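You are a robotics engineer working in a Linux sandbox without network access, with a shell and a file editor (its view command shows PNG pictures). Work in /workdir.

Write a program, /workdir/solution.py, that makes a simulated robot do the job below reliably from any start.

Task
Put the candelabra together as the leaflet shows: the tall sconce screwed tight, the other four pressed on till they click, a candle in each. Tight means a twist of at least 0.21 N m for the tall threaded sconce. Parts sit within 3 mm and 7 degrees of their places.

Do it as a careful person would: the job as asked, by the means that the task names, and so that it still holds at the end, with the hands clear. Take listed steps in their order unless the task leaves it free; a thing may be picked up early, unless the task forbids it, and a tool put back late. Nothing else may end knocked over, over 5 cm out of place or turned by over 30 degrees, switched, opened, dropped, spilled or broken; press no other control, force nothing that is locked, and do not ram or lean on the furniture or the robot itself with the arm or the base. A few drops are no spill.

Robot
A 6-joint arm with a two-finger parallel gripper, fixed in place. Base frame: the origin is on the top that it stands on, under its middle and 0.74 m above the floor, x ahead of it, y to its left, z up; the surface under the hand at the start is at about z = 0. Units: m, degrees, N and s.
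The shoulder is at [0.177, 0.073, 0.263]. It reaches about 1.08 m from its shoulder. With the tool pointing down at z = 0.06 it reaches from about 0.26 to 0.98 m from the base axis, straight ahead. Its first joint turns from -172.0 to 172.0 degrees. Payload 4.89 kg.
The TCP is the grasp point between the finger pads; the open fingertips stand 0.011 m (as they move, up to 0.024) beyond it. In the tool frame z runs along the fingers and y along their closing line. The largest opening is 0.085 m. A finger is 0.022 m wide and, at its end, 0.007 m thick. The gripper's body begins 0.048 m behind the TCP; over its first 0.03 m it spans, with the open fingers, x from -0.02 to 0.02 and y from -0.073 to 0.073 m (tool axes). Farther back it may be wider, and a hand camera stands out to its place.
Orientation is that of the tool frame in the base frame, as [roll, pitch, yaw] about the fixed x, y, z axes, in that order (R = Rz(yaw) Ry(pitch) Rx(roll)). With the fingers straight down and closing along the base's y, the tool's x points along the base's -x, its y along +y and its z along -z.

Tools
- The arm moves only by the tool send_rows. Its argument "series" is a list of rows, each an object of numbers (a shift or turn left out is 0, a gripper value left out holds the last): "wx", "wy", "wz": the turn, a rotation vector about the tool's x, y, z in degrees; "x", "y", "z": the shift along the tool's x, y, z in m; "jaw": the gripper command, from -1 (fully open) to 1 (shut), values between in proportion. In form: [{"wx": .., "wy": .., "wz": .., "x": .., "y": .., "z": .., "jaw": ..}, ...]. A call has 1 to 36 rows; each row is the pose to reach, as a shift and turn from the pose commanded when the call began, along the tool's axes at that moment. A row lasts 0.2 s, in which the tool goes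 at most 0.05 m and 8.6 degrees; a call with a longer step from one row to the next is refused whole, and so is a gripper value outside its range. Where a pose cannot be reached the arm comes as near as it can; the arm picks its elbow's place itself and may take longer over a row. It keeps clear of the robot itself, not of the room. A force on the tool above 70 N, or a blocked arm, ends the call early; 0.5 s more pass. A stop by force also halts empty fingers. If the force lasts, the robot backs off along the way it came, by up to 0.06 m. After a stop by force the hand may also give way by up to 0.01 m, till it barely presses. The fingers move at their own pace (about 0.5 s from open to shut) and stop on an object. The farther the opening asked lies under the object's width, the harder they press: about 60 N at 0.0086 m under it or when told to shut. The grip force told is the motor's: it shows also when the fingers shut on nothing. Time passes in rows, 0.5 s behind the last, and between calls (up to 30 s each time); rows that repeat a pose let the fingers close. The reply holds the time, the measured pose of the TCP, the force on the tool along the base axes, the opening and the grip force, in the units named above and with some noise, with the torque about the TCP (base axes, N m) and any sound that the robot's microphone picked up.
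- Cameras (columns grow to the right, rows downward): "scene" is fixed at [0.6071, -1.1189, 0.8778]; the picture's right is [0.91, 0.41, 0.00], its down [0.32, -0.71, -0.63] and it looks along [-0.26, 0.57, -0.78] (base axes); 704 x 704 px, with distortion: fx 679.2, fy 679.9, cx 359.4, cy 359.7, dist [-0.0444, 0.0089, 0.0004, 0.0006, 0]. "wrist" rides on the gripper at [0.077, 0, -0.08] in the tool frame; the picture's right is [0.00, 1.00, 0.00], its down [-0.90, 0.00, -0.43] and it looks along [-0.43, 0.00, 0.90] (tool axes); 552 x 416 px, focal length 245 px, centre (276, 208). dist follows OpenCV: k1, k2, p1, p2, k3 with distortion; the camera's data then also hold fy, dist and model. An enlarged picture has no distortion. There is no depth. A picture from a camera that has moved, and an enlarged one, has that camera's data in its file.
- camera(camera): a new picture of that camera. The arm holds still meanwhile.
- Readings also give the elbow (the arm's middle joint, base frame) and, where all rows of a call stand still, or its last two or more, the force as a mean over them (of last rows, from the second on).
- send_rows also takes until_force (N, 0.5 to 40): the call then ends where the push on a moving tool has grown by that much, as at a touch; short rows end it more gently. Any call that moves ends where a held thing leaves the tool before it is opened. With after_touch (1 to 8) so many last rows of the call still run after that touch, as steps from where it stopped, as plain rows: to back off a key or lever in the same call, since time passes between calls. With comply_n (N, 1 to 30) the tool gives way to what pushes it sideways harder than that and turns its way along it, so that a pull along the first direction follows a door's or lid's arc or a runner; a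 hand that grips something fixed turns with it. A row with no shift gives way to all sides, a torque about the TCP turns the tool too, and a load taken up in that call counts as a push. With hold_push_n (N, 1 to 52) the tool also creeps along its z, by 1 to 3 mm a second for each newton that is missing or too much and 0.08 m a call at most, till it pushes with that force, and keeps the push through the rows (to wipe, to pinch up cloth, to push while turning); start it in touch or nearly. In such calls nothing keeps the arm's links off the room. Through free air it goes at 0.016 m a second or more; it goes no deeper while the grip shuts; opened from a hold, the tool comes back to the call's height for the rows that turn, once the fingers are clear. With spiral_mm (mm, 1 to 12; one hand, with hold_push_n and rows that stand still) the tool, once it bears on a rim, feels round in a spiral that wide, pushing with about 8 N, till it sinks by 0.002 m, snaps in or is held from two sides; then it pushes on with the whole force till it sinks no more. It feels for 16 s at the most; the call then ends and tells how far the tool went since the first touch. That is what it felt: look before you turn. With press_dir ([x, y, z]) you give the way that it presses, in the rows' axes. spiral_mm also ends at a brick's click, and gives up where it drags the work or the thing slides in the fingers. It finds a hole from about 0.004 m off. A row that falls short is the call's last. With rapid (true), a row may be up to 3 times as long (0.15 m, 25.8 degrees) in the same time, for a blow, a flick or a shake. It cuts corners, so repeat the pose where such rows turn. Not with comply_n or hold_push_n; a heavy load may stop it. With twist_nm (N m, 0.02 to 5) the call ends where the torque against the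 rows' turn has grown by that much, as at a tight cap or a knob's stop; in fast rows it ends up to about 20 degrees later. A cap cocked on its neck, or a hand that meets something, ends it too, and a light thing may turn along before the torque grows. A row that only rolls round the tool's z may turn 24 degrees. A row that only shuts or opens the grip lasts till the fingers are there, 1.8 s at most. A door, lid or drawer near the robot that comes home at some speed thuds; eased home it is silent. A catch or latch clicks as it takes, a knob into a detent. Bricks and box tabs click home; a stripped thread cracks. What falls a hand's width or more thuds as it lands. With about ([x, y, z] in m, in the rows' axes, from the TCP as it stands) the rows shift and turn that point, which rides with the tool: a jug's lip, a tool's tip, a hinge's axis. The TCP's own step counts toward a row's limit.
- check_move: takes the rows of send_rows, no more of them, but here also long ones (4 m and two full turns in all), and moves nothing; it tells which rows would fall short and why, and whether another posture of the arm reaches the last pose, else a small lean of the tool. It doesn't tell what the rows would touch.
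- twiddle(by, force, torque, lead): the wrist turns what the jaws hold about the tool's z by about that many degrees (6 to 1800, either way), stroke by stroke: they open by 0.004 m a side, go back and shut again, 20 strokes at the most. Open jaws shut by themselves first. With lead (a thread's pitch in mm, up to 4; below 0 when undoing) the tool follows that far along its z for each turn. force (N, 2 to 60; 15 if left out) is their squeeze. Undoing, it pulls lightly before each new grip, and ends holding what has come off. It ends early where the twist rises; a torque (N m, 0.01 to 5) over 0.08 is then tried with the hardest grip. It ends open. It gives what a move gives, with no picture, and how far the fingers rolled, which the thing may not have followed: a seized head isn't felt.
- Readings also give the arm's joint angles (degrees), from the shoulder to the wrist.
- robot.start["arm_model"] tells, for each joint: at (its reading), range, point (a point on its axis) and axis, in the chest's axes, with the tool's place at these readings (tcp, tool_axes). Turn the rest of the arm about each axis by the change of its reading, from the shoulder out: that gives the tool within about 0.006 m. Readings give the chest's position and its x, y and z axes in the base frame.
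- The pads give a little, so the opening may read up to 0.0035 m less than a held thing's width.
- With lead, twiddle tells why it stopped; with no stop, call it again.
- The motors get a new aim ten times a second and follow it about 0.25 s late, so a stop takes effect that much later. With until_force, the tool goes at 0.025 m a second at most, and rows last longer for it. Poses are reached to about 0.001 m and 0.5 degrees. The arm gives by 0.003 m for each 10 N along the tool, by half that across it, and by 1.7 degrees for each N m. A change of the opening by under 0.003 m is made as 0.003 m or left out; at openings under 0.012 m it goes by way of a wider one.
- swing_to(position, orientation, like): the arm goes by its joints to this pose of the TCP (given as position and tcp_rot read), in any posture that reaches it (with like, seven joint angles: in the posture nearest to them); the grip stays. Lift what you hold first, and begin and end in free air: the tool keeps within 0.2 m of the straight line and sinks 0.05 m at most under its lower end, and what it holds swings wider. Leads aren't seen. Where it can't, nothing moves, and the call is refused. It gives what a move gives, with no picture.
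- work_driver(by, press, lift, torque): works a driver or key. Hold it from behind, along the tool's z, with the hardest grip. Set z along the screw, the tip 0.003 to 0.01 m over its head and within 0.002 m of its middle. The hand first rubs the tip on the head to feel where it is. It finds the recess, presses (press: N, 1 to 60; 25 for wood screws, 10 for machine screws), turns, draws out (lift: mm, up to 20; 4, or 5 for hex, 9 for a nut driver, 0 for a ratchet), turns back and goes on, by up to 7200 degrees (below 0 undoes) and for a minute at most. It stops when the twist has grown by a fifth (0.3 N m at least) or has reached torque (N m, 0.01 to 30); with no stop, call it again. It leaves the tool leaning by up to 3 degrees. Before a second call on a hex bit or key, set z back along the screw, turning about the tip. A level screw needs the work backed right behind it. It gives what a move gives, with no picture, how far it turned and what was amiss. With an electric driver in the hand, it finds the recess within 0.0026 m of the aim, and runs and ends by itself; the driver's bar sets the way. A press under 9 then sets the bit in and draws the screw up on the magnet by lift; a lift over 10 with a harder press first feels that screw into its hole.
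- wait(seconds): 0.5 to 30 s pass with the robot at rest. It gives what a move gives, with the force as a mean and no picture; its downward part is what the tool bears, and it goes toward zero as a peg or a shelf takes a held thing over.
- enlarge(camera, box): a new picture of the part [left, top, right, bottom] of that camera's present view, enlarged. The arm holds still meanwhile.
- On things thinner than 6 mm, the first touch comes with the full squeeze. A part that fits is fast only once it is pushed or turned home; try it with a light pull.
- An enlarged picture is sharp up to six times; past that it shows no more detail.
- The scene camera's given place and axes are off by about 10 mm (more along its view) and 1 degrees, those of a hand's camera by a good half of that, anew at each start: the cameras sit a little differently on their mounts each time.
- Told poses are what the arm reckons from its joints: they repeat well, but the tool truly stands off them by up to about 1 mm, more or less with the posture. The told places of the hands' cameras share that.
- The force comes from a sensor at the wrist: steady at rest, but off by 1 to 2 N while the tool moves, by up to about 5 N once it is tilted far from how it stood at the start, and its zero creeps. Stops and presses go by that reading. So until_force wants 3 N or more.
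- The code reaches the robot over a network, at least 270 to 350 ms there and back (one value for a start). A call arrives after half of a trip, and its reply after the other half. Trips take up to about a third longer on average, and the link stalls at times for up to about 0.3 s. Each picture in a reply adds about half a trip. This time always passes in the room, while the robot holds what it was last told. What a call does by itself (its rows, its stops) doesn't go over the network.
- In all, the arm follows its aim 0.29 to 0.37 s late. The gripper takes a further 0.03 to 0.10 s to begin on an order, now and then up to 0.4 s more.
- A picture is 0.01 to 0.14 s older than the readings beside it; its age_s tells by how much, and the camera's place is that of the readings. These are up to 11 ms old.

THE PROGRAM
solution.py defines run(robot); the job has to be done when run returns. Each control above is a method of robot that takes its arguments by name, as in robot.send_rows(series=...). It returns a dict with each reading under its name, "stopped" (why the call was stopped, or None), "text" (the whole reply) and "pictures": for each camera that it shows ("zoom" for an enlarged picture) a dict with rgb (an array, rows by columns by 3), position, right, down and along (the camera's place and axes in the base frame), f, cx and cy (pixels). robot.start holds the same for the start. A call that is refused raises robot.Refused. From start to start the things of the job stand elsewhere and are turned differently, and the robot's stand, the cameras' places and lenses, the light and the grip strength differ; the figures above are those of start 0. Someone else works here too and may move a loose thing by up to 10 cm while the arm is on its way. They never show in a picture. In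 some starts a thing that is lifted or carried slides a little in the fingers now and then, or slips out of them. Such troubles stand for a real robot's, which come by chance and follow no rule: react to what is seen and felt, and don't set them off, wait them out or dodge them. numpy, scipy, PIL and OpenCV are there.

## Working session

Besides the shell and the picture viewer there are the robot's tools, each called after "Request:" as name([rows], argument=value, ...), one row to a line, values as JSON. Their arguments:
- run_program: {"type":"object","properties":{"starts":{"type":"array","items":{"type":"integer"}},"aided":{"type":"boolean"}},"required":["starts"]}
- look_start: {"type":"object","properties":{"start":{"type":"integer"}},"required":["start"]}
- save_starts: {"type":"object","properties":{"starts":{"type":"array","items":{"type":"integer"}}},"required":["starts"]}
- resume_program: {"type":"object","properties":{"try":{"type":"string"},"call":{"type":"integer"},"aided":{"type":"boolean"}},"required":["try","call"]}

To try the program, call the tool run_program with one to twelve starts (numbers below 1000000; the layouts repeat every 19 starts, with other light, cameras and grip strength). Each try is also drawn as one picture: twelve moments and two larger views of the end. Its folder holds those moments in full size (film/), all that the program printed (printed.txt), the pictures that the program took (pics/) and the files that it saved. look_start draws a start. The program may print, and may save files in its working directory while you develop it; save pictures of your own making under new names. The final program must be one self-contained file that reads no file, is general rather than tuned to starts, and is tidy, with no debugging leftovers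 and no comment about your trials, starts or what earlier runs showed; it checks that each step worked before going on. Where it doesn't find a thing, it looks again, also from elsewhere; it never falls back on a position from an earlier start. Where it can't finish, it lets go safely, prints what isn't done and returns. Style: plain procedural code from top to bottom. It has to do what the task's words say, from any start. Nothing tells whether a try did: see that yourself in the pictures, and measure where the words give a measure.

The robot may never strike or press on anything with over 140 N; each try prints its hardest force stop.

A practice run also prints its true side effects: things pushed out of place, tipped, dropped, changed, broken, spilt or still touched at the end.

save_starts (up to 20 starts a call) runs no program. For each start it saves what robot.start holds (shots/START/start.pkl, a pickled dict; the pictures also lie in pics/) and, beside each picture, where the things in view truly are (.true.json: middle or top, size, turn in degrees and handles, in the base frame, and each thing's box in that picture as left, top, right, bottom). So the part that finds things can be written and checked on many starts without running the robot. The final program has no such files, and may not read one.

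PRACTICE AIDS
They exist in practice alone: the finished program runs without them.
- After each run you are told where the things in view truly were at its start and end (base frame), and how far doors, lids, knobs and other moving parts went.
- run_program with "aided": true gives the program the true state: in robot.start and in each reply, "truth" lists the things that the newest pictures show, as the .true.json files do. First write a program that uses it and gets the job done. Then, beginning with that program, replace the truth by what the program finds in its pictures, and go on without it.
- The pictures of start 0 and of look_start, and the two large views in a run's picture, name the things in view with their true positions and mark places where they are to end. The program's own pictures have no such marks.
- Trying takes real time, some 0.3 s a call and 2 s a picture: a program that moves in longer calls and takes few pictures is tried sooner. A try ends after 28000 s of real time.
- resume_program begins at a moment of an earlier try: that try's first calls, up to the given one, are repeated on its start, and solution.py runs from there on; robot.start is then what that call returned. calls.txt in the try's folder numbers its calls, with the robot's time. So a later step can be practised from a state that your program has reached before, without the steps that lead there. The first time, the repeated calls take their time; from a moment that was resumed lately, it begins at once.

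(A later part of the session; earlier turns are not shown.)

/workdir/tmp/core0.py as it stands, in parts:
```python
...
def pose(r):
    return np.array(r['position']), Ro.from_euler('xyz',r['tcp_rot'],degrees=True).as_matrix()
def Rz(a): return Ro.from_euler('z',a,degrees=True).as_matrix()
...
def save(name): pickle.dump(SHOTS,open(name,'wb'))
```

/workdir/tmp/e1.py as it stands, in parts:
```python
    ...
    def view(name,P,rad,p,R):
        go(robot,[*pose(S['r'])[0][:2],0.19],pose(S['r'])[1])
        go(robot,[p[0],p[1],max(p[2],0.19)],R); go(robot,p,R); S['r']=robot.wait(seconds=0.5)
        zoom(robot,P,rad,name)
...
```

```bash
cd /workdir; python3 - <<'E'
import pickle, numpy as np, cv2
from PIL import Image
s=pickle.load(open('runs/005_start9/s1.pkl','rb'))
ims=[]
for i,p in enumerate(s):
    if p['cam']=='scene': continue
    im=cv2.resize(p['rgb'],(276,208),interpolation=cv2.INTER_AREA); cv2.putText(im,f"{i} {p['tag']}",(3,14),0,0.45,(255,255,0),1); ims.append(im)
while len(ims)%6: ims.append(ims[0]*0)
Image.fromarray(np.vstack([np.hstack(ims[k:k+6]) for k in range(0,len(ims),6)])).save('tmp/g.png')
E
```

```text
(no output)
```

View /workdir/tmp/g.png

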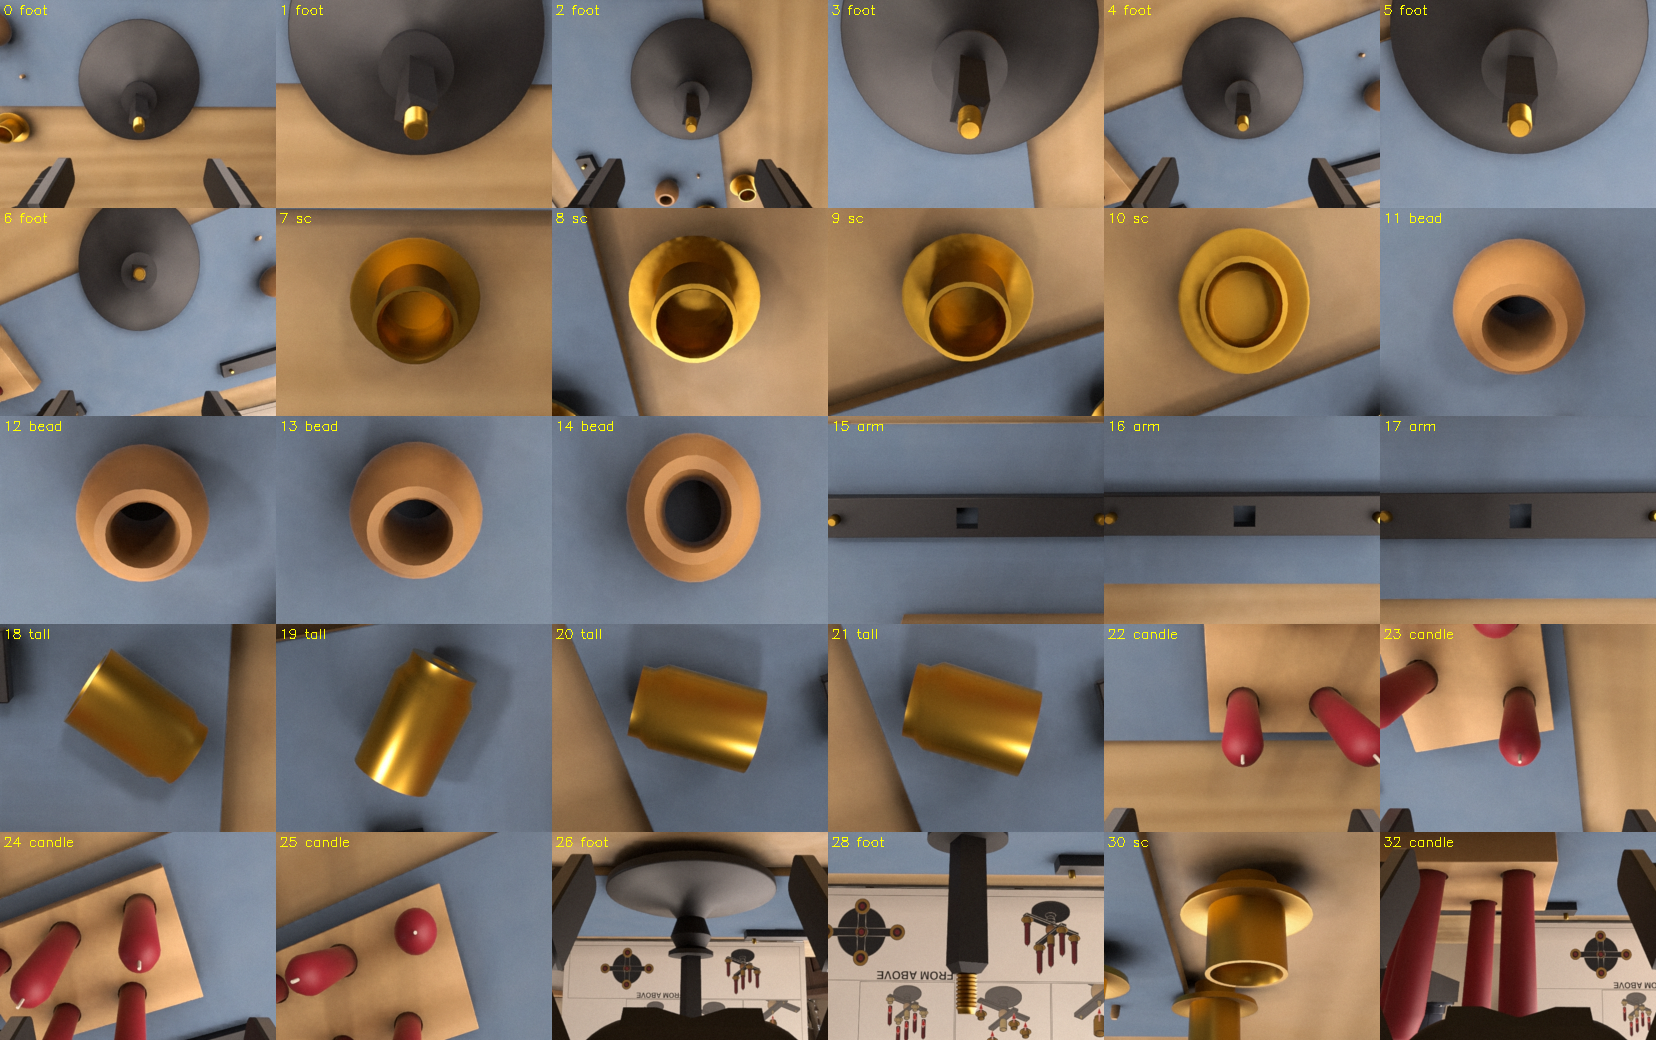

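```bash
cd /workdir; python3 - <<'E'
import pickle, numpy as np, cv2
from PIL import Image
s=pickle.load(open('runs/005_start9/s1.pkl','rb'))
ims=[s[i]['rgb'][::-1,::-1] for i in (26,28,30)]+[s[19]['rgb'],s[12]['rgb'],cv2.resize(s[27]['rgb'][0:530,0:704],(552,416))]
Image.fromarray(np.vstack([np.hstack(ims[k:k+3]) for k in range(0,len(ims),3)])).save('tmp/g.png')
E
```

```text
(no output)
```

View /workdir/tmp/g.png

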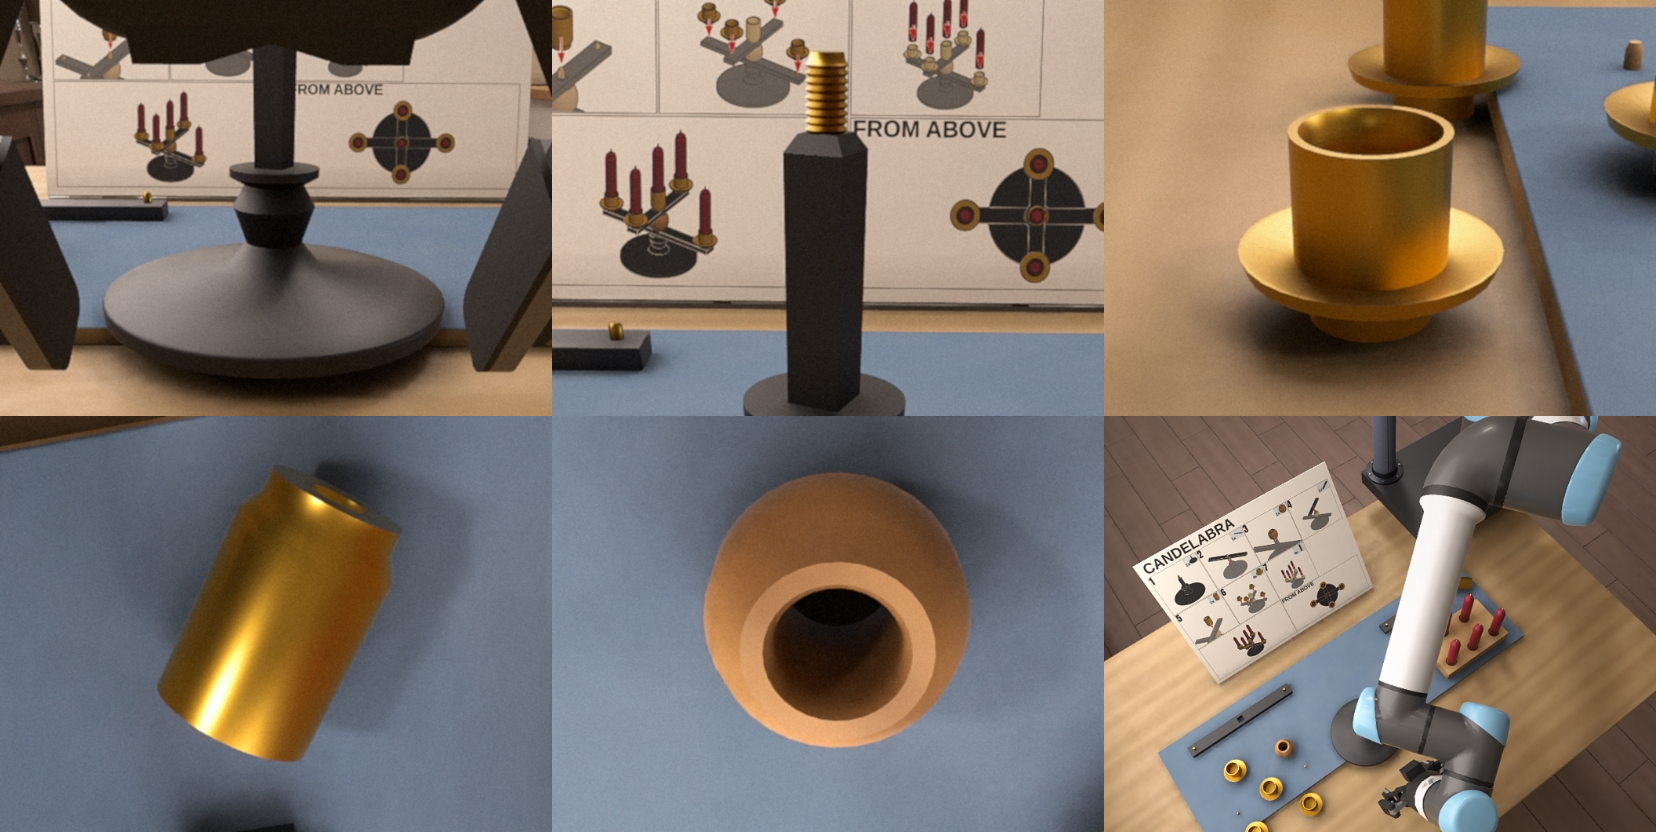

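```bash
cd /workdir; mkdir -p src; cat > tmp/vis0.py <<'E'
import numpy as np, cv2
from scipy.spatial.transform import Rotation
def rot(v): return Rotation.from_rotvec(v).as_matrix()
def frame(p,R=np.eye(3)):
    T=np.eye(4); T[:3,:3]=R; T[:3,3]=p; return T
def apply(T,P): return P@T[:3,:3].T+T[:3,3]
def inv(T): return frame(-T[:3,:3].T@T[:3,3],T[:3,:3].T)
def lathe(profile,sides=40,x=0.0,y=0.0):
    a=np.arange(sides)*2*np.pi/sides
    k=2/(1+np.cos(np.pi/sides))
    return np.array([np.c_[x+k*r*np.cos(a),y+k*r*np.sin(a),np.full(sides,z)] for r,z in profile])/1000
def block(profile,x=0.0,y=0.0):
    return np.array([[[x+a,y+b,z],[x-a,y+b,z],[x-a,y-b,z],[x+a,y-b,z]] for a,b,z in profile])/1000
def mesh(*lofts):
    quads,ends,sides=[],[],[]; base=0
    for rings in lofts:
        nxt=np.roll(rings,-1,1)
        q=np.stack([rings[:-1],nxt[:-1],nxt[1:],rings[1:]],2)
        ids=base+np.arange(q.shape[0]*q.shape[1]).reshape(q.shape[:2]); base+=ids.size
        quads.append(q.reshape(-1,4,3))
        ends+= [q[:,:,[0,1]].reshape(-1,2,3),q[:,:,[0,3]].reshape(-1,2,3)]
        sides+=[np.c_[ids.ravel(),np.roll(ids,1,0).ravel()],np.c_[ids.ravel(),np.roll(ids,1,1).ravel()]]
    quads,ends,sides=map(np.concatenate,(quads,ends,sides))
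    n=np.cross(quads[:,2]-quads[:,0],quads[:,3]-quads[:,1]); n/=np.linalg.norm(n,axis=1,keepdims=True)+1e-15
    keep=np.linalg.norm(ends[:,0]-ends[:,1],axis=1)>1e-6
    ends,sides=ends[keep],sides[keep]
    return dict(quads=quads,normals=n,ends=ends,sides=sides,sharp=np.sum(n[sides[:,0]]*n[sides[:,1]],1)<0.85)
def hidden(shape,eye,P):
    q=shape['quads']-eye; n=shape['normals']; h=np.sum(q[:,0]*n,1); front=h<0
    q,n,h=q[front],n[front],h[front]; d=P-eye
    hit=(d@n.T)*(1-0.0006/np.linalg.norm(d,axis=1))[:,None]<h
    for k in range(4): hit&=d@np.cross(q[:,k],q[:,(k+1)%4]).T<=1e-12
    return hit.any(1)
def project(view,P):
    c=apply(inv(view['T']),P)
    return c[...,:2]/np.maximum(c[...,2:],1e-3)*view['f']+view['c']
def contour(shape,T,view,count=300,blockers=()):
    eye=apply(inv(T),view['T'][:3,3])
    front=np.sum((eye-shape['quads'][:,0])*shape['normals'],1)>0
    a,b=front[shape['sides']].T
    ids=np.flatnonzero((a!=b)|(a&shape['sharp']))
    px=project(view,apply(T,shape['ends'][ids])); step=px[:,1]-px[:,0]; length=np.linalg.norm(step,axis=1)+1e-9
    run=np.cumsum(length); at=np.arange(2.0,run[-1],max(4.0,run[-1]/(3*count)))
    k=np.searchsorted(run,at); s=(1-(run[k]-at)/length[k])[:,None]
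    e=ids[k]; P=shape['ends'][e,0]*(1-s)+shape['ends'][e,1]*s
    X=apply(T,P); uv=project(view,X); h,w=view['rgb'].shape[:2]
    ok=(uv>4).all(1)&(uv[:,0]<w-5)&(uv[:,1]<h-5)
    ok[ok]=~hidden(shape,eye,P[ok])
    for other,U in blockers: ok[ok]=~hidden(other,apply(inv(U),view['T'][:3,3]),apply(inv(U),X[ok]))
    tangent=(step/length[:,None])[k]
    return X[ok],uv[ok],tangent[ok],(a!=b)[e][ok],e[ok],s[ok]
MIX=np.array([[0.33,0.34,0.33],[0.7,0,-0.7],[-0.5,1.0,-0.5]],np.float32)
def features(rgb):
    return np.log(cv2.GaussianBlur(rgb.astype(np.float32),(0,0),0.9)+25)@MIX.T
def edges(view,uv,tangent,reach):
    normal=tangent[:,::-1]*[1,-1]; t=np.arange(-reach-2,reach+3.0)
    prof=0
    for s in (-2,0,2):
        g=((uv+s*tangent)[:,None]+t[None,:,None]*normal[:,None]).astype(np.float32)
        prof=prof+cv2.remap(view['feat'],g[...,0],g[...,1],cv2.INTER_LINEAR,borderMode=cv2.BORDER_REPLICATE)/3
    g=np.linalg.norm(prof[:,2:]-prof[:,:-2],axis=2)/2
    l,m,r=g[:,:-2],g[:,1:-1],g[:,2:]
    peak=(m>l)&(m>=r)
    off=t[2:-2]+0.5*(l-r)/np.minimum(l-2*m+r,-1e-9)*peak
    return normal,off,peak*m**2/(m**2+0.03**2)
def draw(view,items,scale=1):
    im=cv2.resize(view['rgb'],None,fx=scale,fy=scale,interpolation=cv2.INTER_CUBIC)
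    for shape,T in items:
        X,uv,*_=contour(shape,T,view)
        for u in (uv+0.5)*scale-0.5: cv2.circle(im,(int(u[0]*16),int(u[1]*16)),10,(0,255,0),-1,cv2.LINE_AA,4)
    return im
def make_view(p,mount=np.eye(4),shift=np.zeros(3)):
    C=np.c_[p['right'],p['down'],p['along']]; u,_,vt=np.linalg.svd(C)
    told=frame(np.array(p['position'])-shift,u@vt)
    return dict(rgb=p['rgb'],feat=features(p['rgb']),told=told,T=told@mount,f=p['f'],c=np.array([p['cx'],p['cy']])-0.5)
E
cat > tmp/geo.py <<'E'
import sys,pickle; sys.path.insert(0,'/workdir/tmp')
from vis0 import *
from PIL import Image
from scipy.optimize import least_squares
G=dict(f_h=5,f_r1=45,f_z1=11,f_r2=20,f_z2=18,f_rn=10,f_zn=30,f_rk=14,f_zk=44,f_rm=10,f_zm=52,f_rc=16,f_zc0=54,f_zc=57,f_p=6,f_zp=104,f_pt=4,f_zt=108,f_s=3.9,f_top=120,f_R=75,f_st=2.8,
 s_rs=11,s_zs=6,s_R=22.5,s_z0=10,s_z1=12,s_ro=13.5,s_zc=10,s_ri=11.3,s_H=33,
 b_r0=12.5,b_r1=17.3,b_R=19,b_ri=9.3,b_H=32,
 a_L=88,a_w=12,a_h=10,a_q=6.4,a_x=76,a_r=2.6,a_H=17,
 t_r0=12,t_z0=5,t_z1=9,t_R=14.5,t_H=42,t_ri=11.3,t_rh=4.5,
 c_R=10.5,c_z1=92,c_r2=8,c_z2=100,c_r3=3,c_z3=104)
def shapes(g):
    g=type('G',(),g); o={}
    o['foot']=mesh(lathe([(0,0),(g.f_R,0),(g.f_R,g.f_h),(g.f_r1,g.f_z1),(g.f_r2,g.f_z2),(g.f_rn,g.f_zn),(g.f_rk,g.f_zk),(g.f_rm,g.f_zm),(g.f_rc,g.f_zc0),(g.f_rc,g.f_zc),(0,g.f_zc)],48),
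        block([(0,0,g.f_zc),(g.f_p,g.f_p,g.f_zc),(g.f_p,g.f_p,g.f_zp),(g.f_pt,g.f_pt,g.f_zt),(0,0,g.f_zt)]),lathe([(0,g.f_zt),(g.f_s,g.f_zt),(g.f_s,g.f_top-2),(g.f_st,g.f_top),(0,g.f_top)],20))
    o['sc']=mesh(lathe([(0,0),(g.s_rs,0),(g.s_rs,g.s_zs),(g.s_R,g.s_z0),(g.s_R,g.s_z1),(g.s_ro,g.s_zc),(g.s_ro,g.s_H),(g.s_ri,g.s_H),(g.s_ri,14),(0,14)]))
    H=g.b_H
    zz=np.linspace(0,1,9); rr=g.b_r0+(g.b_R-g.b_r0)*(1-np.abs(2*zz-1)**2)+ (g.b_r1-17.3)*np.sin(2*np.pi*zz)**2
    o['bead']=mesh(lathe([(g.b_ri,0)]+list(zip(rr,zz*H))+[(g.b_ri,H),(g.b_ri,0)]))
    o['arm']=mesh(block([(g.a_q,g.a_q,0),(g.a_L,g.a_w,0),(g.a_L,g.a_w,g.a_h),(g.a_q,g.a_q,g.a_h),(g.a_q,g.a_q,0)]),*[lathe([(0,g.a_h),(g.a_r,g.a_h),(g.a_r,g.a_H-1.5),(g.a_r-.8,g.a_H),(0,g.a_H)],12,x=s*g.a_x) for s in(1,-1)])
    o['tall']=mesh(lathe([(0,12),(g.t_rh,12),(g.t_rh,0),(g.t_r0,0),(g.t_r0,g.t_z0),(g.t_R,g.t_z1),(g.t_R,g.t_H),(g.t_ri,g.t_H),(g.t_ri,20),(0,20)]))
    o['candle']=mesh(lathe([(0,22),(g.c_R,22),(g.c_R,g.c_z1),(g.c_r2,g.c_z2),(g.c_r3,g.c_z3),(0,g.c_z3)],24))
    return o
def Rz(a): return rot([0,0,np.radians(a)])
shots=[p for p in pickle.load(open('/workdir/runs/005_start9/s1.pkl','rb')) if p['cam']=='wrist']
offs=[]
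for p in shots:
    R=Rotation.from_euler('xyz',p['reading']['tcp_rot'],degrees=True).as_matrix()
    offs.append(p['position']-p['reading']['position']-R@[0.077,0,-0.0795])
shift=np.mean(offs,0)
views=[make_view(p,shift=shift) for p in shots]
poses={'foot':frame([0.393,-0.571,0.009],Rz(-115)),'sc':frame([0.451,-0.748,0]),'bead':frame([0.327,-0.729,0.009]),'arm':frame([0.22,-0.315,0.009],Rz(90)),'candle':frame([0.38,-0.335,0.013])}
Rt=Rz(42+180)@rot([0,np.pi/2,0]); poses['tall']=frame(np.array([0.237,-0.182,0.0235])-0.021*Rt[:,2],Rt)
if __name__=='__main__':
    print(np.round(shift*1000,2),np.round(np.std(offs,0)*1000,2))
    sh=shapes(G)
    ims=[cv2.resize(draw(v,[(sh[p['tag']],poses[p['tag']])]),(276,208),interpolation=cv2.INTER_AREA) for p,v in zip(shots,views)]
    Image.fromarray(np.vstack([np.hstack(ims[k:k+6]) for k in range(0,len(ims),6)])).save('/workdir/tmp/g.png')
E
time python3 tmp/geo.py
```

```text
[-0.13  0.96  0.06] [0.18 0.17 0.14]
real	0m2.949s
user	0m2.682s
sys	0m0.392s
```

View /workdir/tmp/g.png

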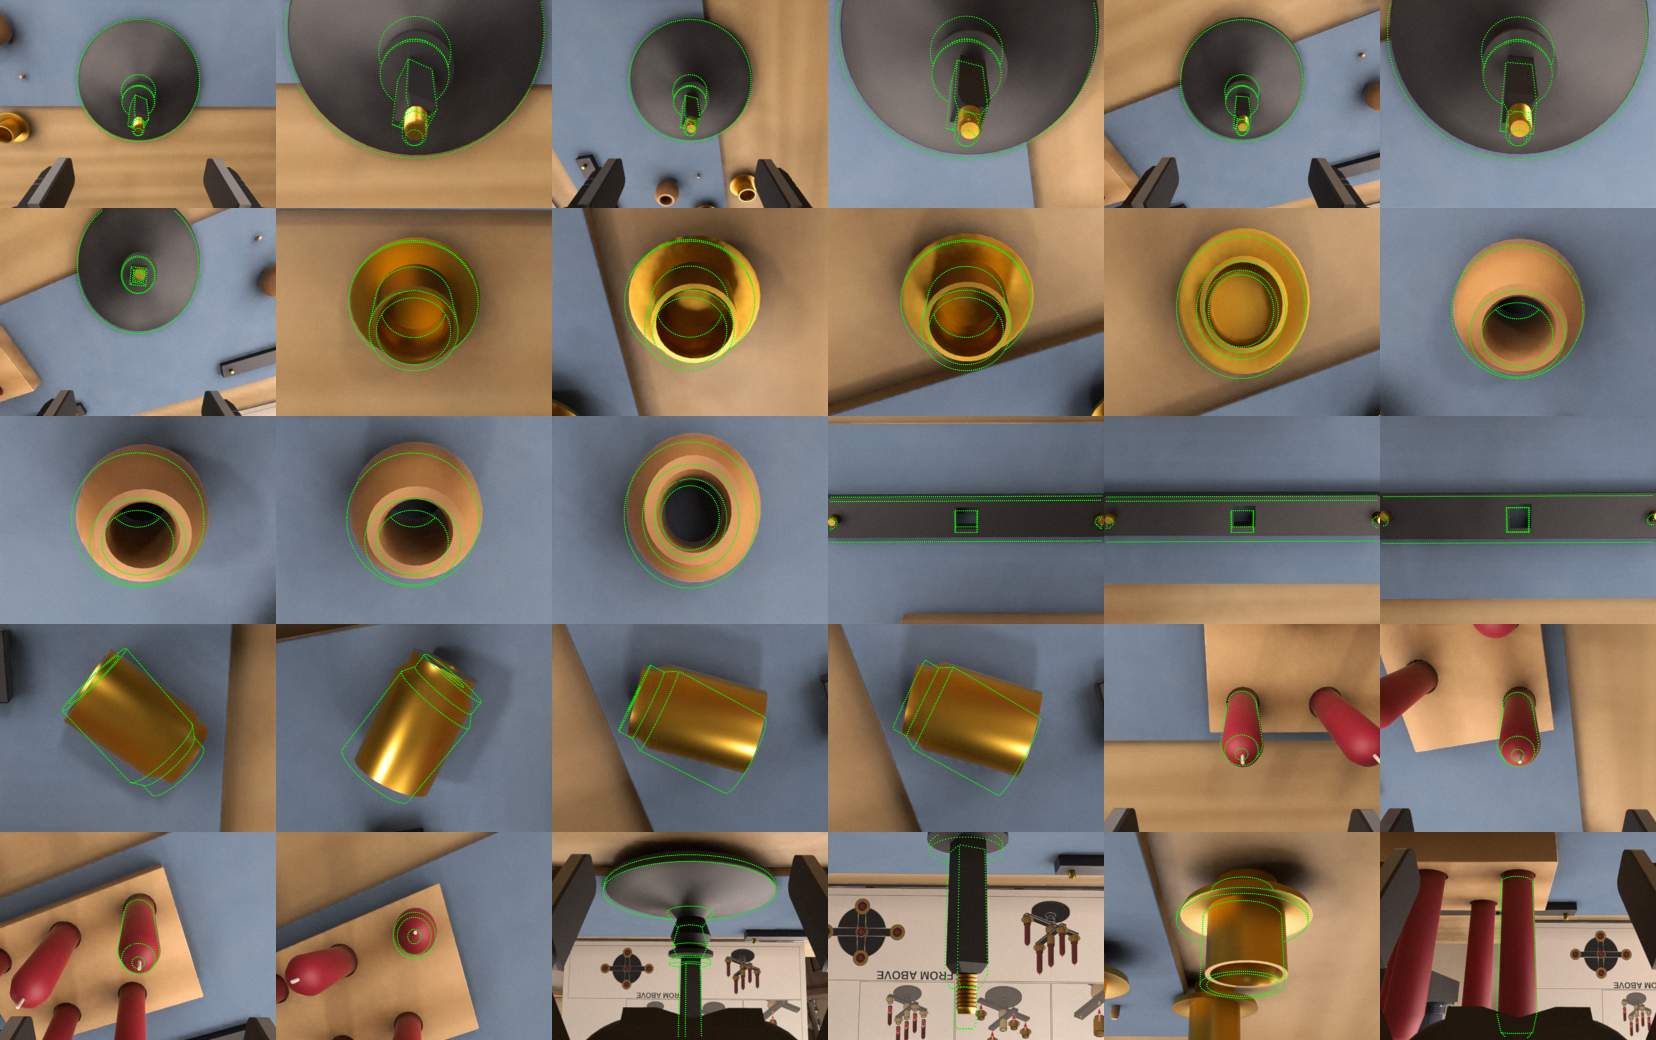

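```bash
cd /workdir; python3 - <<'E'
s=open('tmp/vis0.py').read()
s=s.replace("quads,ends,sides=[],[],[]; base=0","quads,ends,sides,flat=[],[],[],[]; base=0")
s=s.replace("        quads.append(q.reshape(-1,4,3))","        quads.append(q.reshape(-1,4,3)); flat.append(np.full(ids.size,0.99 if rings.shape[1]==4 else 0.5))")
s=s.replace("quads,ends,sides=map(np.concatenate,(quads,ends,sides))","quads,ends,sides,flat=map(np.concatenate,(quads,ends,sides,flat))")
s=s.replace("<0.85)","<flat[sides[:,0]])")
open('tmp/vis0.py','w').write(s)
E
cat > tmp/geofit.py <<'E'
import sys; sys.path.insert(0,'/workdir/tmp')
from vis0 import *
from PIL import Image
def geofit(G,shapes,poses,views,tags,sched,mount=None,fixed=(),viewprior=(0.0003,0.0005),gsig=2.0):
    G=dict(G); G0=dict(G); names=list(poses); keys=[k for k in G if k not in fixed]
    mount=np.eye(4) if mount is None else mount; dv=np.zeros((len(views),6))
    nP=6+6*len(names)+len(keys)+6*len(views)
    for sig,freeg in sched:
        sh=shapes(G); dsh=[]
        if freeg:
            for k in keys:
                g=dict(G); g[k]+=0.01; dsh.append(shapes(g))
        Js,offs,ws,sc=[],[],[],[]
        for i,(v,tl) in enumerate(zip(views,tags)):
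          v['T']=v['told']@mount@frame(dv[i,:3],rot(dv[i,3:]))
          for t in tl:
            T=poses[t]; s_=sh[t.split('#')[0]]; X,uv,tan,sil,e,s=contour(s_,T,v,blockers=[(sh[o.split('#')[0]],poses[o]) for o in tl if o!=t])
            if not len(X): continue
            C,o=v['T'][:3,:3],v['T'][:3,3]; c=(X-o)@C; ppm=v['f']/c[:,2]
            n,off,w=edges(v,uv,tan,int(np.clip(3*sig*ppm.mean(),4,70)))
            g=(np.c_[n,-(n*c[:,:2]).sum(1)/c[:,2]]*ppm[:,None])@C.T
            J=np.zeros((len(X),nP)); Jc=-np.c_[g@C,np.cross(X-o,g)@C]
            J[:,:6]=Jc; k=6+6*names.index(t); J[:,k:k+6]=np.c_[g,np.cross(X-T[:3,3],g)]
            k=6+6*len(names)
            for j,d in enumerate(dsh):
                de=(d[t.split('#')[0]]['ends'][e]-s_['ends'][e])/0.01
                J[:,k+j]=(((de[:,0]*(1-s)+de[:,1]*s)@T[:3,:3].T)*g).sum(1)
            k+=len(keys)+6*i; J[:,k:k+6]=Jc
            Js.append(J); offs.append(off); ws.append(w); sc.append(np.maximum(sig*ppm,0.8)[:,None])
        pri=np.r_[[0.01]*3,[0.02]*3,([0.01]*3+[0.1]*3)*len(names),[gsig]*len(keys),([viewprior[0]]*3+[viewprior[1]]*3)*len(views)]
        x0=np.r_[np.zeros(6+6*len(names)),[G[k]-G0[k] for k in keys],dv.ravel()]
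        x=np.zeros(nP)
        for it in range(6):
            H=np.diag(1/pri**2); b=-x0/pri**2; res=[]
            for J,off,w,s in zip(Js,offs,ws,sc):
                r=off-(J@x)[:,None]; p=w*np.exp(-0.5*(r/s)**2); q=p.sum(1); tgt=(p*off).sum(1)/(q+1e-9); W=q/(q+0.15)/s[:,0]**2/10
                H+=J.T@(J*W[:,None]); b+=J.T@(W*tgt); res.append((q/(q+0.15)).mean())
            x=np.linalg.solve(H,b)
        mount=mount@frame(x[:3],rot(x[3:6]))
        for i,t in enumerate(names):
            d=x[6+6*i:12+6*i]; poses[t]=frame(poses[t][:3,3]+d[:3],rot(d[3:])@poses[t][:3,:3])
        k=6+6*len(names)
        for j,kk in enumerate(keys): G[kk]+=x[k+j]
        dv+=x[k+len(keys):].reshape(-1,6)
    sd=np.sqrt(np.diag(np.linalg.inv(H)))
    np.set_printoptions(suppress=True,linewidth=200)
    print('mount',(mount[:3,3]*1000).round(2),Rotation.from_matrix(mount[:3,:3]).as_rotvec(degrees=True).round(2),'sd',(sd[:6]*1000).round(2))
    for t in names: print(t,(poses[t][:3,3]*1000).round(2),poses[t][:3,2].round(3),np.degrees(np.arctan2(poses[t][1,0],poses[t][0,0])).round(1))
    print(' '.join(f'{kk}={G[kk]:.2f}({sd[k+j]:.2f})' for j,kk in enumerate(keys)))
    print('inl',np.round(res,2)); print('view rms',(dv.std(0)*1000).round(2))
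    return G,mount,dv
if __name__=='__main__':
    from geo import *
    Rt=Rz(52+180)@rot([0,np.pi/2,0]); poses['tall']=frame(np.array([0.237,-0.182,0.0235])-0.021*Rt[:,2],Rt)
    G,mount,dv=geofit(G,shapes,poses,views,[[p['tag']] for p in shots],[(0.003,0),(0.002,0),(0.0015,0),(0.001,1),(0.0007,1),(0.0005,1),(0.0003,1),(0.0003,1),(0.0002,1),(0.0001,1),(0.0001,1)],fixed=('f_top','s_H','b_H','f_R'))
    pickle.dump((G,mount,dv,poses),open('/workdir/tmp/geo1.pkl','wb'))
    sh=shapes(G)
    ims=[draw(views[i],[(sh[shots[i]['tag']],poses[shots[i]['tag']])]) for i in (26,27,28,5,8,12,19,23,16)]
    Image.fromarray(np.vstack([np.hstack(ims[k:k+3]) for k in range(0,len(ims),3)])).save('/workdir/tmp/g.png')
E
time python3 tmp/geofit.py
```

```text
mount [-0.3   2.91 -6.21] [-0.42 -0.16 -0.15] sd [0.12 0.31 0.54 0.55 0.73 1.15]
foot [ 393.66 -571.25   11.56] [-0.001  0.002  1.   ] -115.0
sc [ 451.75 -748.21    3.06] [-0.001  0.003  1.   ] 0.5
bead [ 327.64 -729.23   13.13] [0.001 0.    1.   ] -0.8
arm [ 220.56 -315.4    11.71] [-0.02   0.003  1.   ] 90.0
candle [ 380.72 -335.1    14.49] [-0.001  0.001  1.   ] -1.7
tall [ 249.63 -165.55   26.5 ] [-0.575 -0.818  0.002] -39.6
f_h=7.44(0.13) f_r1=45.00(2.00) f_z1=11.00(2.00) f_r2=20.07(1.38) f_z2=18.06(1.56) f_rn=9.88(0.62) f_zn=30.16(0.97) f_rk=14.62(0.53) f_zk=44.37(1.11) f_rm=9.74(0.81) f_zm=54.20(0.44) f_rc=18.24(0.04) f_zc0=55.51(0.21) f_zc=55.72(0.14) f_p=5.94(0.02) f_zp=104.80(0.14) f_pt=3.41(0.11) f_zt=109.18(0.15) f_s=4.16(0.05) f_st=3.63(0.06) s_rs=11.34(0.15) s_zs=6.26(0.23) s_R=23.08(0.05) s_z0=12.80(0.10) s_z1=12.86(0.07) s_ro=13.60(0.03) s_zc=10.97(0.10) s_ri=11.89(0.03) b_r0=14.08(0.12) b_r1=17.59(0.06) b_R=19.21(0.07) b_ri=9.87(0.04) a_L=88.00(2.00) a_w=11.74(0.05) a_h=10.15(0.26) a_q=6.32(0.06) a_x=76.18(0.36) a_r=2.85(0.12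) a_H=16.42(0.53) t_r0=11.69(0.08) t_z0=4.13(0.25) t_z1=8.19(0.24) t_R=14.15(0.06) t_H=42.01(0.16) t_ri=14.01(0.73) t_rh=5.11(0.32) c_R=10.29(0.06) c_z1=92.03(1.99) c_r2=10.22(0.05) c_z2=100.51(0.35) c_r3=3.16(1.03) c_z3=104.35(0.46)
inl [0.78 0.73 0.8  0.75 0.8  0.78 0.78 0.75 0.77 0.78 0.79 0.74 0.73 0.73 0.72 0.83 0.85 0.78 0.79 0.81 0.84 0.82 0.59 0.58 0.6  0.86 0.71 0.68 0.78 0.73]
view rms [0.11 0.17 0.14 0.11 0.06 0.04]
real	0m10.082s
user	0m15.577s
sys	0m0.343s
```

View /workdir/tmp/g.png

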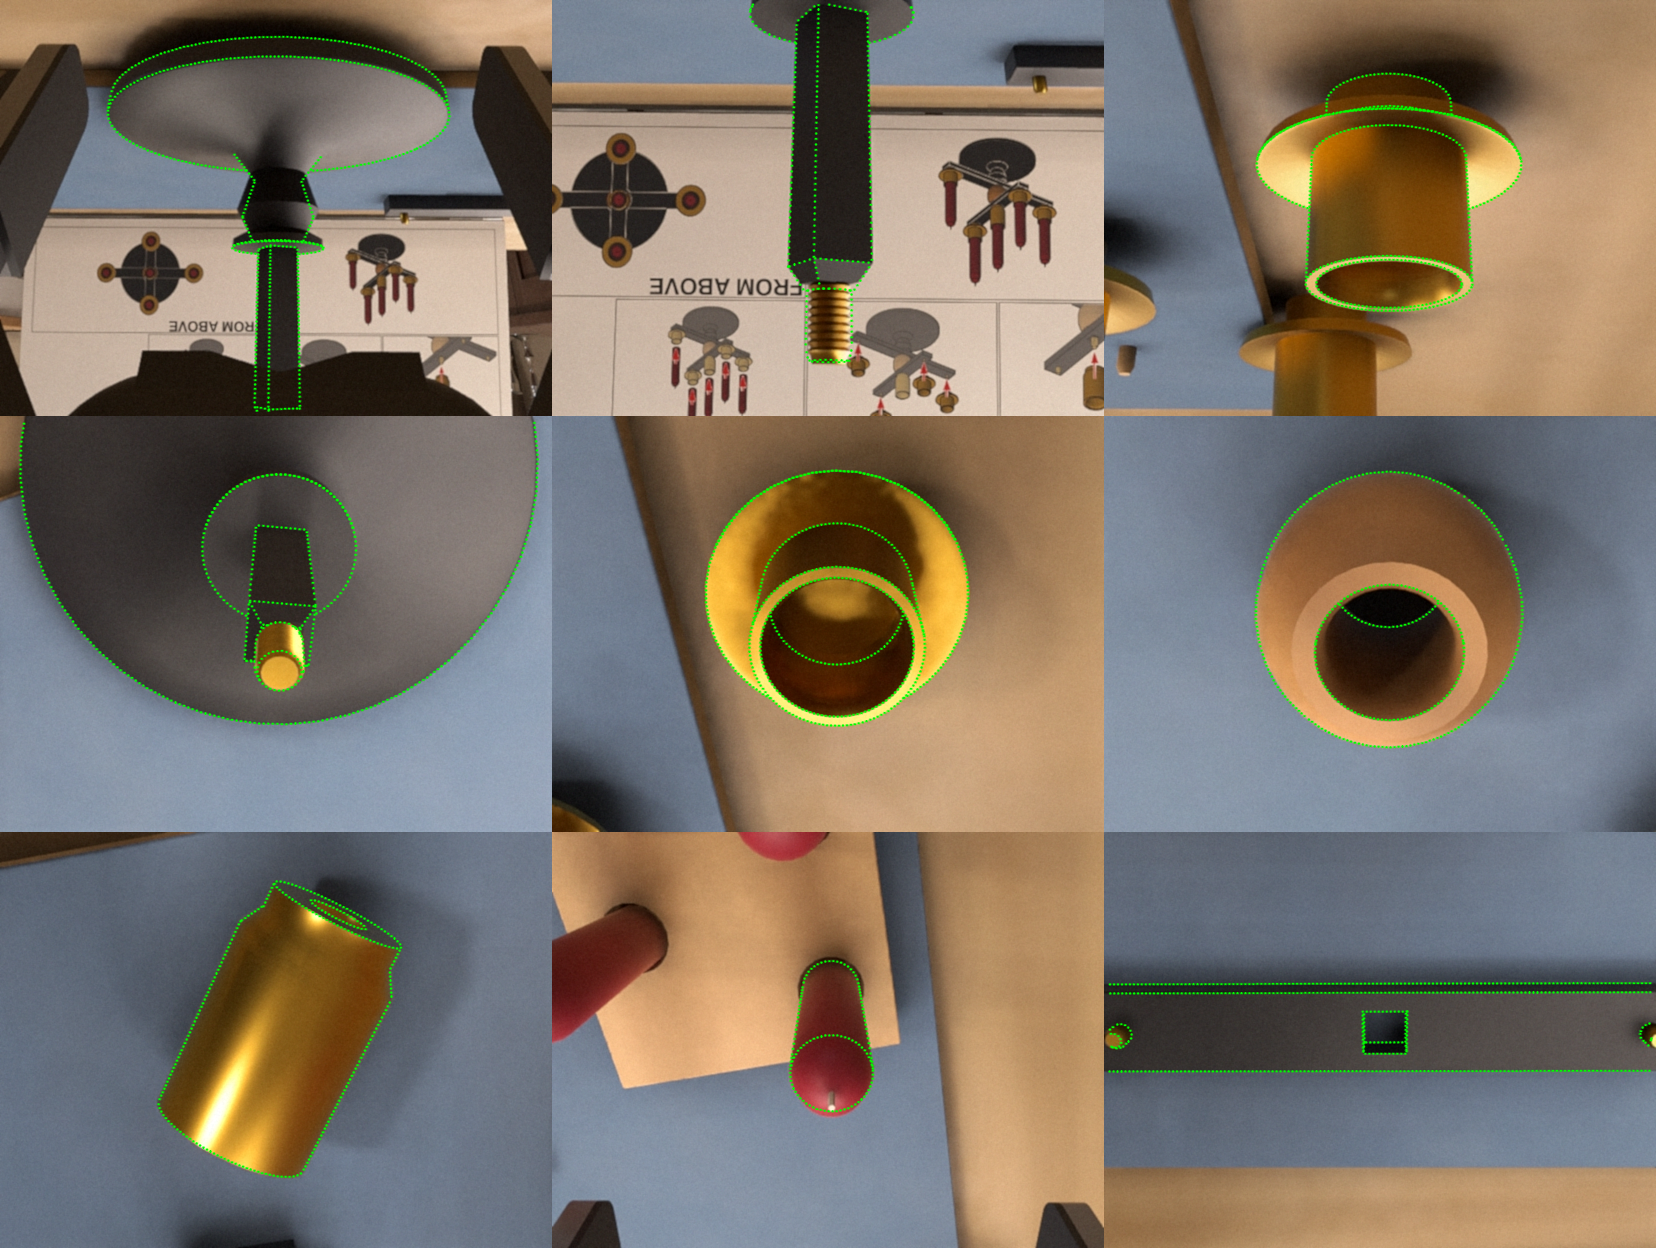

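```bash
cd /workdir; python3 - <<'E'
s=open('tmp/geofit.py').read()
s=s.replace("viewprior=(0.0003,0.0005),gsig=2.0)","viewprior=(0.0003,0.0005),gsig=2.0,pin=())")
s=s.replace("([0.01]*3+[0.1]*3)*len(names),","np.concatenate([[0.01,0.01,1e-6,1e-5,1e-5,0.1] if t in pin else [0.01]*3+[0.1]*3 for t in names]),")
s=s[:s.index("if __name__")]
open('tmp/geofit.py','w').write(s)
E
cat > tmp/geo2.py <<'E'
from geofit import *
from geo import shots,views,Rz,pickle
import geo
G,mount,dv,poses=pickle.load(open('/workdir/tmp/geo1.pkl','rb'))
G.update(f_h=7,f_r2=24,f_z2=18,f_rn=11,f_zn=27,f_rk=16,f_zk=42,f_rm=12,f_zm=50,f_zc0=53,f_zc=56,f_zp=104.5,f_zt=108,f_pt=4,f_s=4,f_st=3,s_R=22.7,s_R0=22,s_z0=10.5,s_z1=13,b_r0=13,b_ri=9.5,t_ri=11.5,c_z1=90,c_r2=9,c_z2=97,c_r3=5,c_z3=102.5,c_z4=104,a_r=2.8,b_c=0.5)
def shapes(g):
    o=geo.shapes(g); g=type('G',(),g)
    o['sc']=mesh(lathe([(0,0),(g.s_rs,0),(g.s_rs,g.s_zs),(g.s_R0,g.s_z0),(g.s_R,g.s_z1),(g.s_ro,g.s_zc),(g.s_ro,g.s_H),(g.s_ri,g.s_H),(g.s_ri,12),(0,12)]))
    o['candle']=mesh(lathe([(0,22),(g.c_R,22),(g.c_R,g.c_z1),(g.c_r2,g.c_z2),(g.c_r3,g.c_z3),(0,g.c_z4)],24))
    zz=np.linspace(0,1,9); rr=g.b_r0+(g.b_R-g.b_r0)*(1-np.abs(2*zz-1)**2)+ (g.b_r1-17.3)*np.sin(2*np.pi*zz)**2
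    o['bead']=mesh(lathe([(g.b_ri,0)]+list(zip(rr,zz*g.b_H))+[(g.b_ri,g.b_H),(g.b_ri,0)]))
    o['bead']['sharp']|=(np.abs(o['bead']['ends'][:,:,2]-g.b_H/1000)<1e-6).all(1)&(np.abs(np.diff(np.hypot(*o['bead']['ends'][:,:,:2].T).T,axis=1))[:,0]<1e-6)
    return o
for t,z in dict(foot=9,sc=0,bead=9,arm=9,candle=13).items():
    a=np.arctan2(poses[t][1,0],poses[t][0,0]); poses[t]=frame([*poses[t][:2,3],z/1000],rot([0,0,a]))
poses['tall'][2,3]=0.0235
mount=frame([0,0,0.0027]@np.array([[0,-0.9027,-0.4302],[1,0,0],[0,-0.4302,0.9027]]))@mount
G,mount,dv=geofit(G,shapes,poses,views,[[p['tag']] for p in shots],[(0.0015,0),(0.001,0),(0.001,1),(0.0007,1),(0.0005,1),(0.0003,1),(0.0003,1),(0.0002,1),(0.0001,1),(0.0001,1)],mount=mount,pin=('foot','sc','bead','arm','candle'))
pickle.dump((G,mount,dv,poses),open('/workdir/tmp/geo2.pkl','wb'))
print((dv*1000).round(1)[:,:3].T)
sh=shapes(G)
ims=[draw(views[i],[(sh[shots[i]['tag']],poses[shots[i]['tag']])]) for i in (26,27,28,12,22,29)]
Image.fromarray(np.vstack([np.hstack(ims[k:k+3]) for k in range(0,len(ims),3)])).save('/workdir/tmp/g.png')
E
cd tmp; python3 geo2.py
```

```text
mount [-0.23  1.16 -2.81] [-0.5  -0.18 -0.18] sd [0.12 0.14 0.34 0.56 0.73 1.14]
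foot [ 393.51 -571.12    9.  ] [-0.  0.  1.] -114.9
sc [ 451.71 -748.17    0.  ] [-0.  0.  1.] 0.6
bead [ 327.63 -729.22    9.  ] [-0.  0.  1.] -1.9
arm [ 220.35 -315.36    9.  ] [-0.  0.  1.] 90.0
candle [ 380.63 -335.07   13.  ] [-0.  0.  1.] -4.2
tall [ 249.54 -165.59   23.72] [-0.575 -0.818  0.002] -40.8
f_h=7.64(0.17) f_r1=45.00(2.00) f_z1=11.00(2.00) f_r2=22.49(1.50) f_z2=16.46(1.48) f_rn=11.28(0.43) f_zn=27.45(0.36) f_rk=16.85(0.16) f_zk=41.66(0.78) f_rm=11.55(0.57) f_zm=49.58(0.32) f_rc=18.06(0.05) f_zc0=52.74(0.25) f_zc=55.50(0.19) f_p=5.92(0.03) f_zp=104.08(0.23) f_pt=3.54(0.10) f_zt=107.69(0.24) f_s=4.07(0.05) f_top=119.62(0.24) f_R=74.49(0.12) f_st=3.07(0.06) s_rs=10.99(0.16) s_zs=6.68(0.16) s_R=22.97(0.05) s_z0=12.45(0.69) s_z1=12.96(0.13) s_ro=13.53(0.03) s_zc=11.11(0.15) s_ri=11.84(0.03) s_H=32.93(0.14) b_r0=12.96(0.03) b_r1=17.88(0.05) b_R=19.13(0.06) b_ri=9.86(0.03) b_H=32.50(0.14) a_L=88.00(2.00) a_w=11.68(0.04) a_h=10.10(0.24) a_q=6.28(0.06) a_x=75.74(0.24) a_r=2.76(0.11) a_H=16.90(0.51) t_r0=11.63(0.08) t_z0=4.08(0.25) t_z1=8.14(0.25) t_R=14.09(0.06) t_H=41.84(0.15) t_ri=14.02(0.49) t_rh=5.09(0.35) c_R=10.25(0.06) c_z1=90.01(2.00) c_r2=10.20(0.08) c_z2=98.35(0.46) c_r3=4.86(1.37) c_z3=102.41(0.93) s_R0=22.31(1.10) c_z4=104.23(0.57) b_c=0.50(2.00)
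inl [0.77 0.71 0.79 0.74 0.79 0.76 0.76 0.74 0.77 0.77 0.79 0.69 0.7  0.67 0.73 0.82 0.84 0.78 0.73 0.81 0.83 0.82 0.66 0.64 0.68 0.86 0.72 0.69 0.77 0.75]
view rms [0.1  0.16 0.13 0.16 0.12 0.07]
[[ 0.1 -0.   0.   0.1 -0.   0.   0.1 -0.  -0.2  0.1 -0.1 -0.  -0.  -0.1  0.  -0.   0.  -0.1 -0.1  0.2 -0.1 -0.1  0.1  0.2  0.   0.1 -0.1  0.1 -0.1 -0.1]
 [ 0.  -0.1  0.   0.1  0.3  0.1  0.1  0.  -0.1 -0.2 -0.2  0.1  0.2  0.1 -0.1 -0.   0.2 -0.2 -0.1 -0.   0.2 -0.1  0.   0.1  0.1  0.  -0.3 -0.3 -0.2  0.4]
 [-0.   0.   0.1  0.2  0.1  0.   0.1 -0.3  0.  -0.1  0.1 -0.1 -0.1 -0.   0.2  0.   0.  -0.1 -0.3  0.1  0.1  0.1  0.1  0.   0.   0.  -0.2 -0.1  0.2 -0.2]]
```

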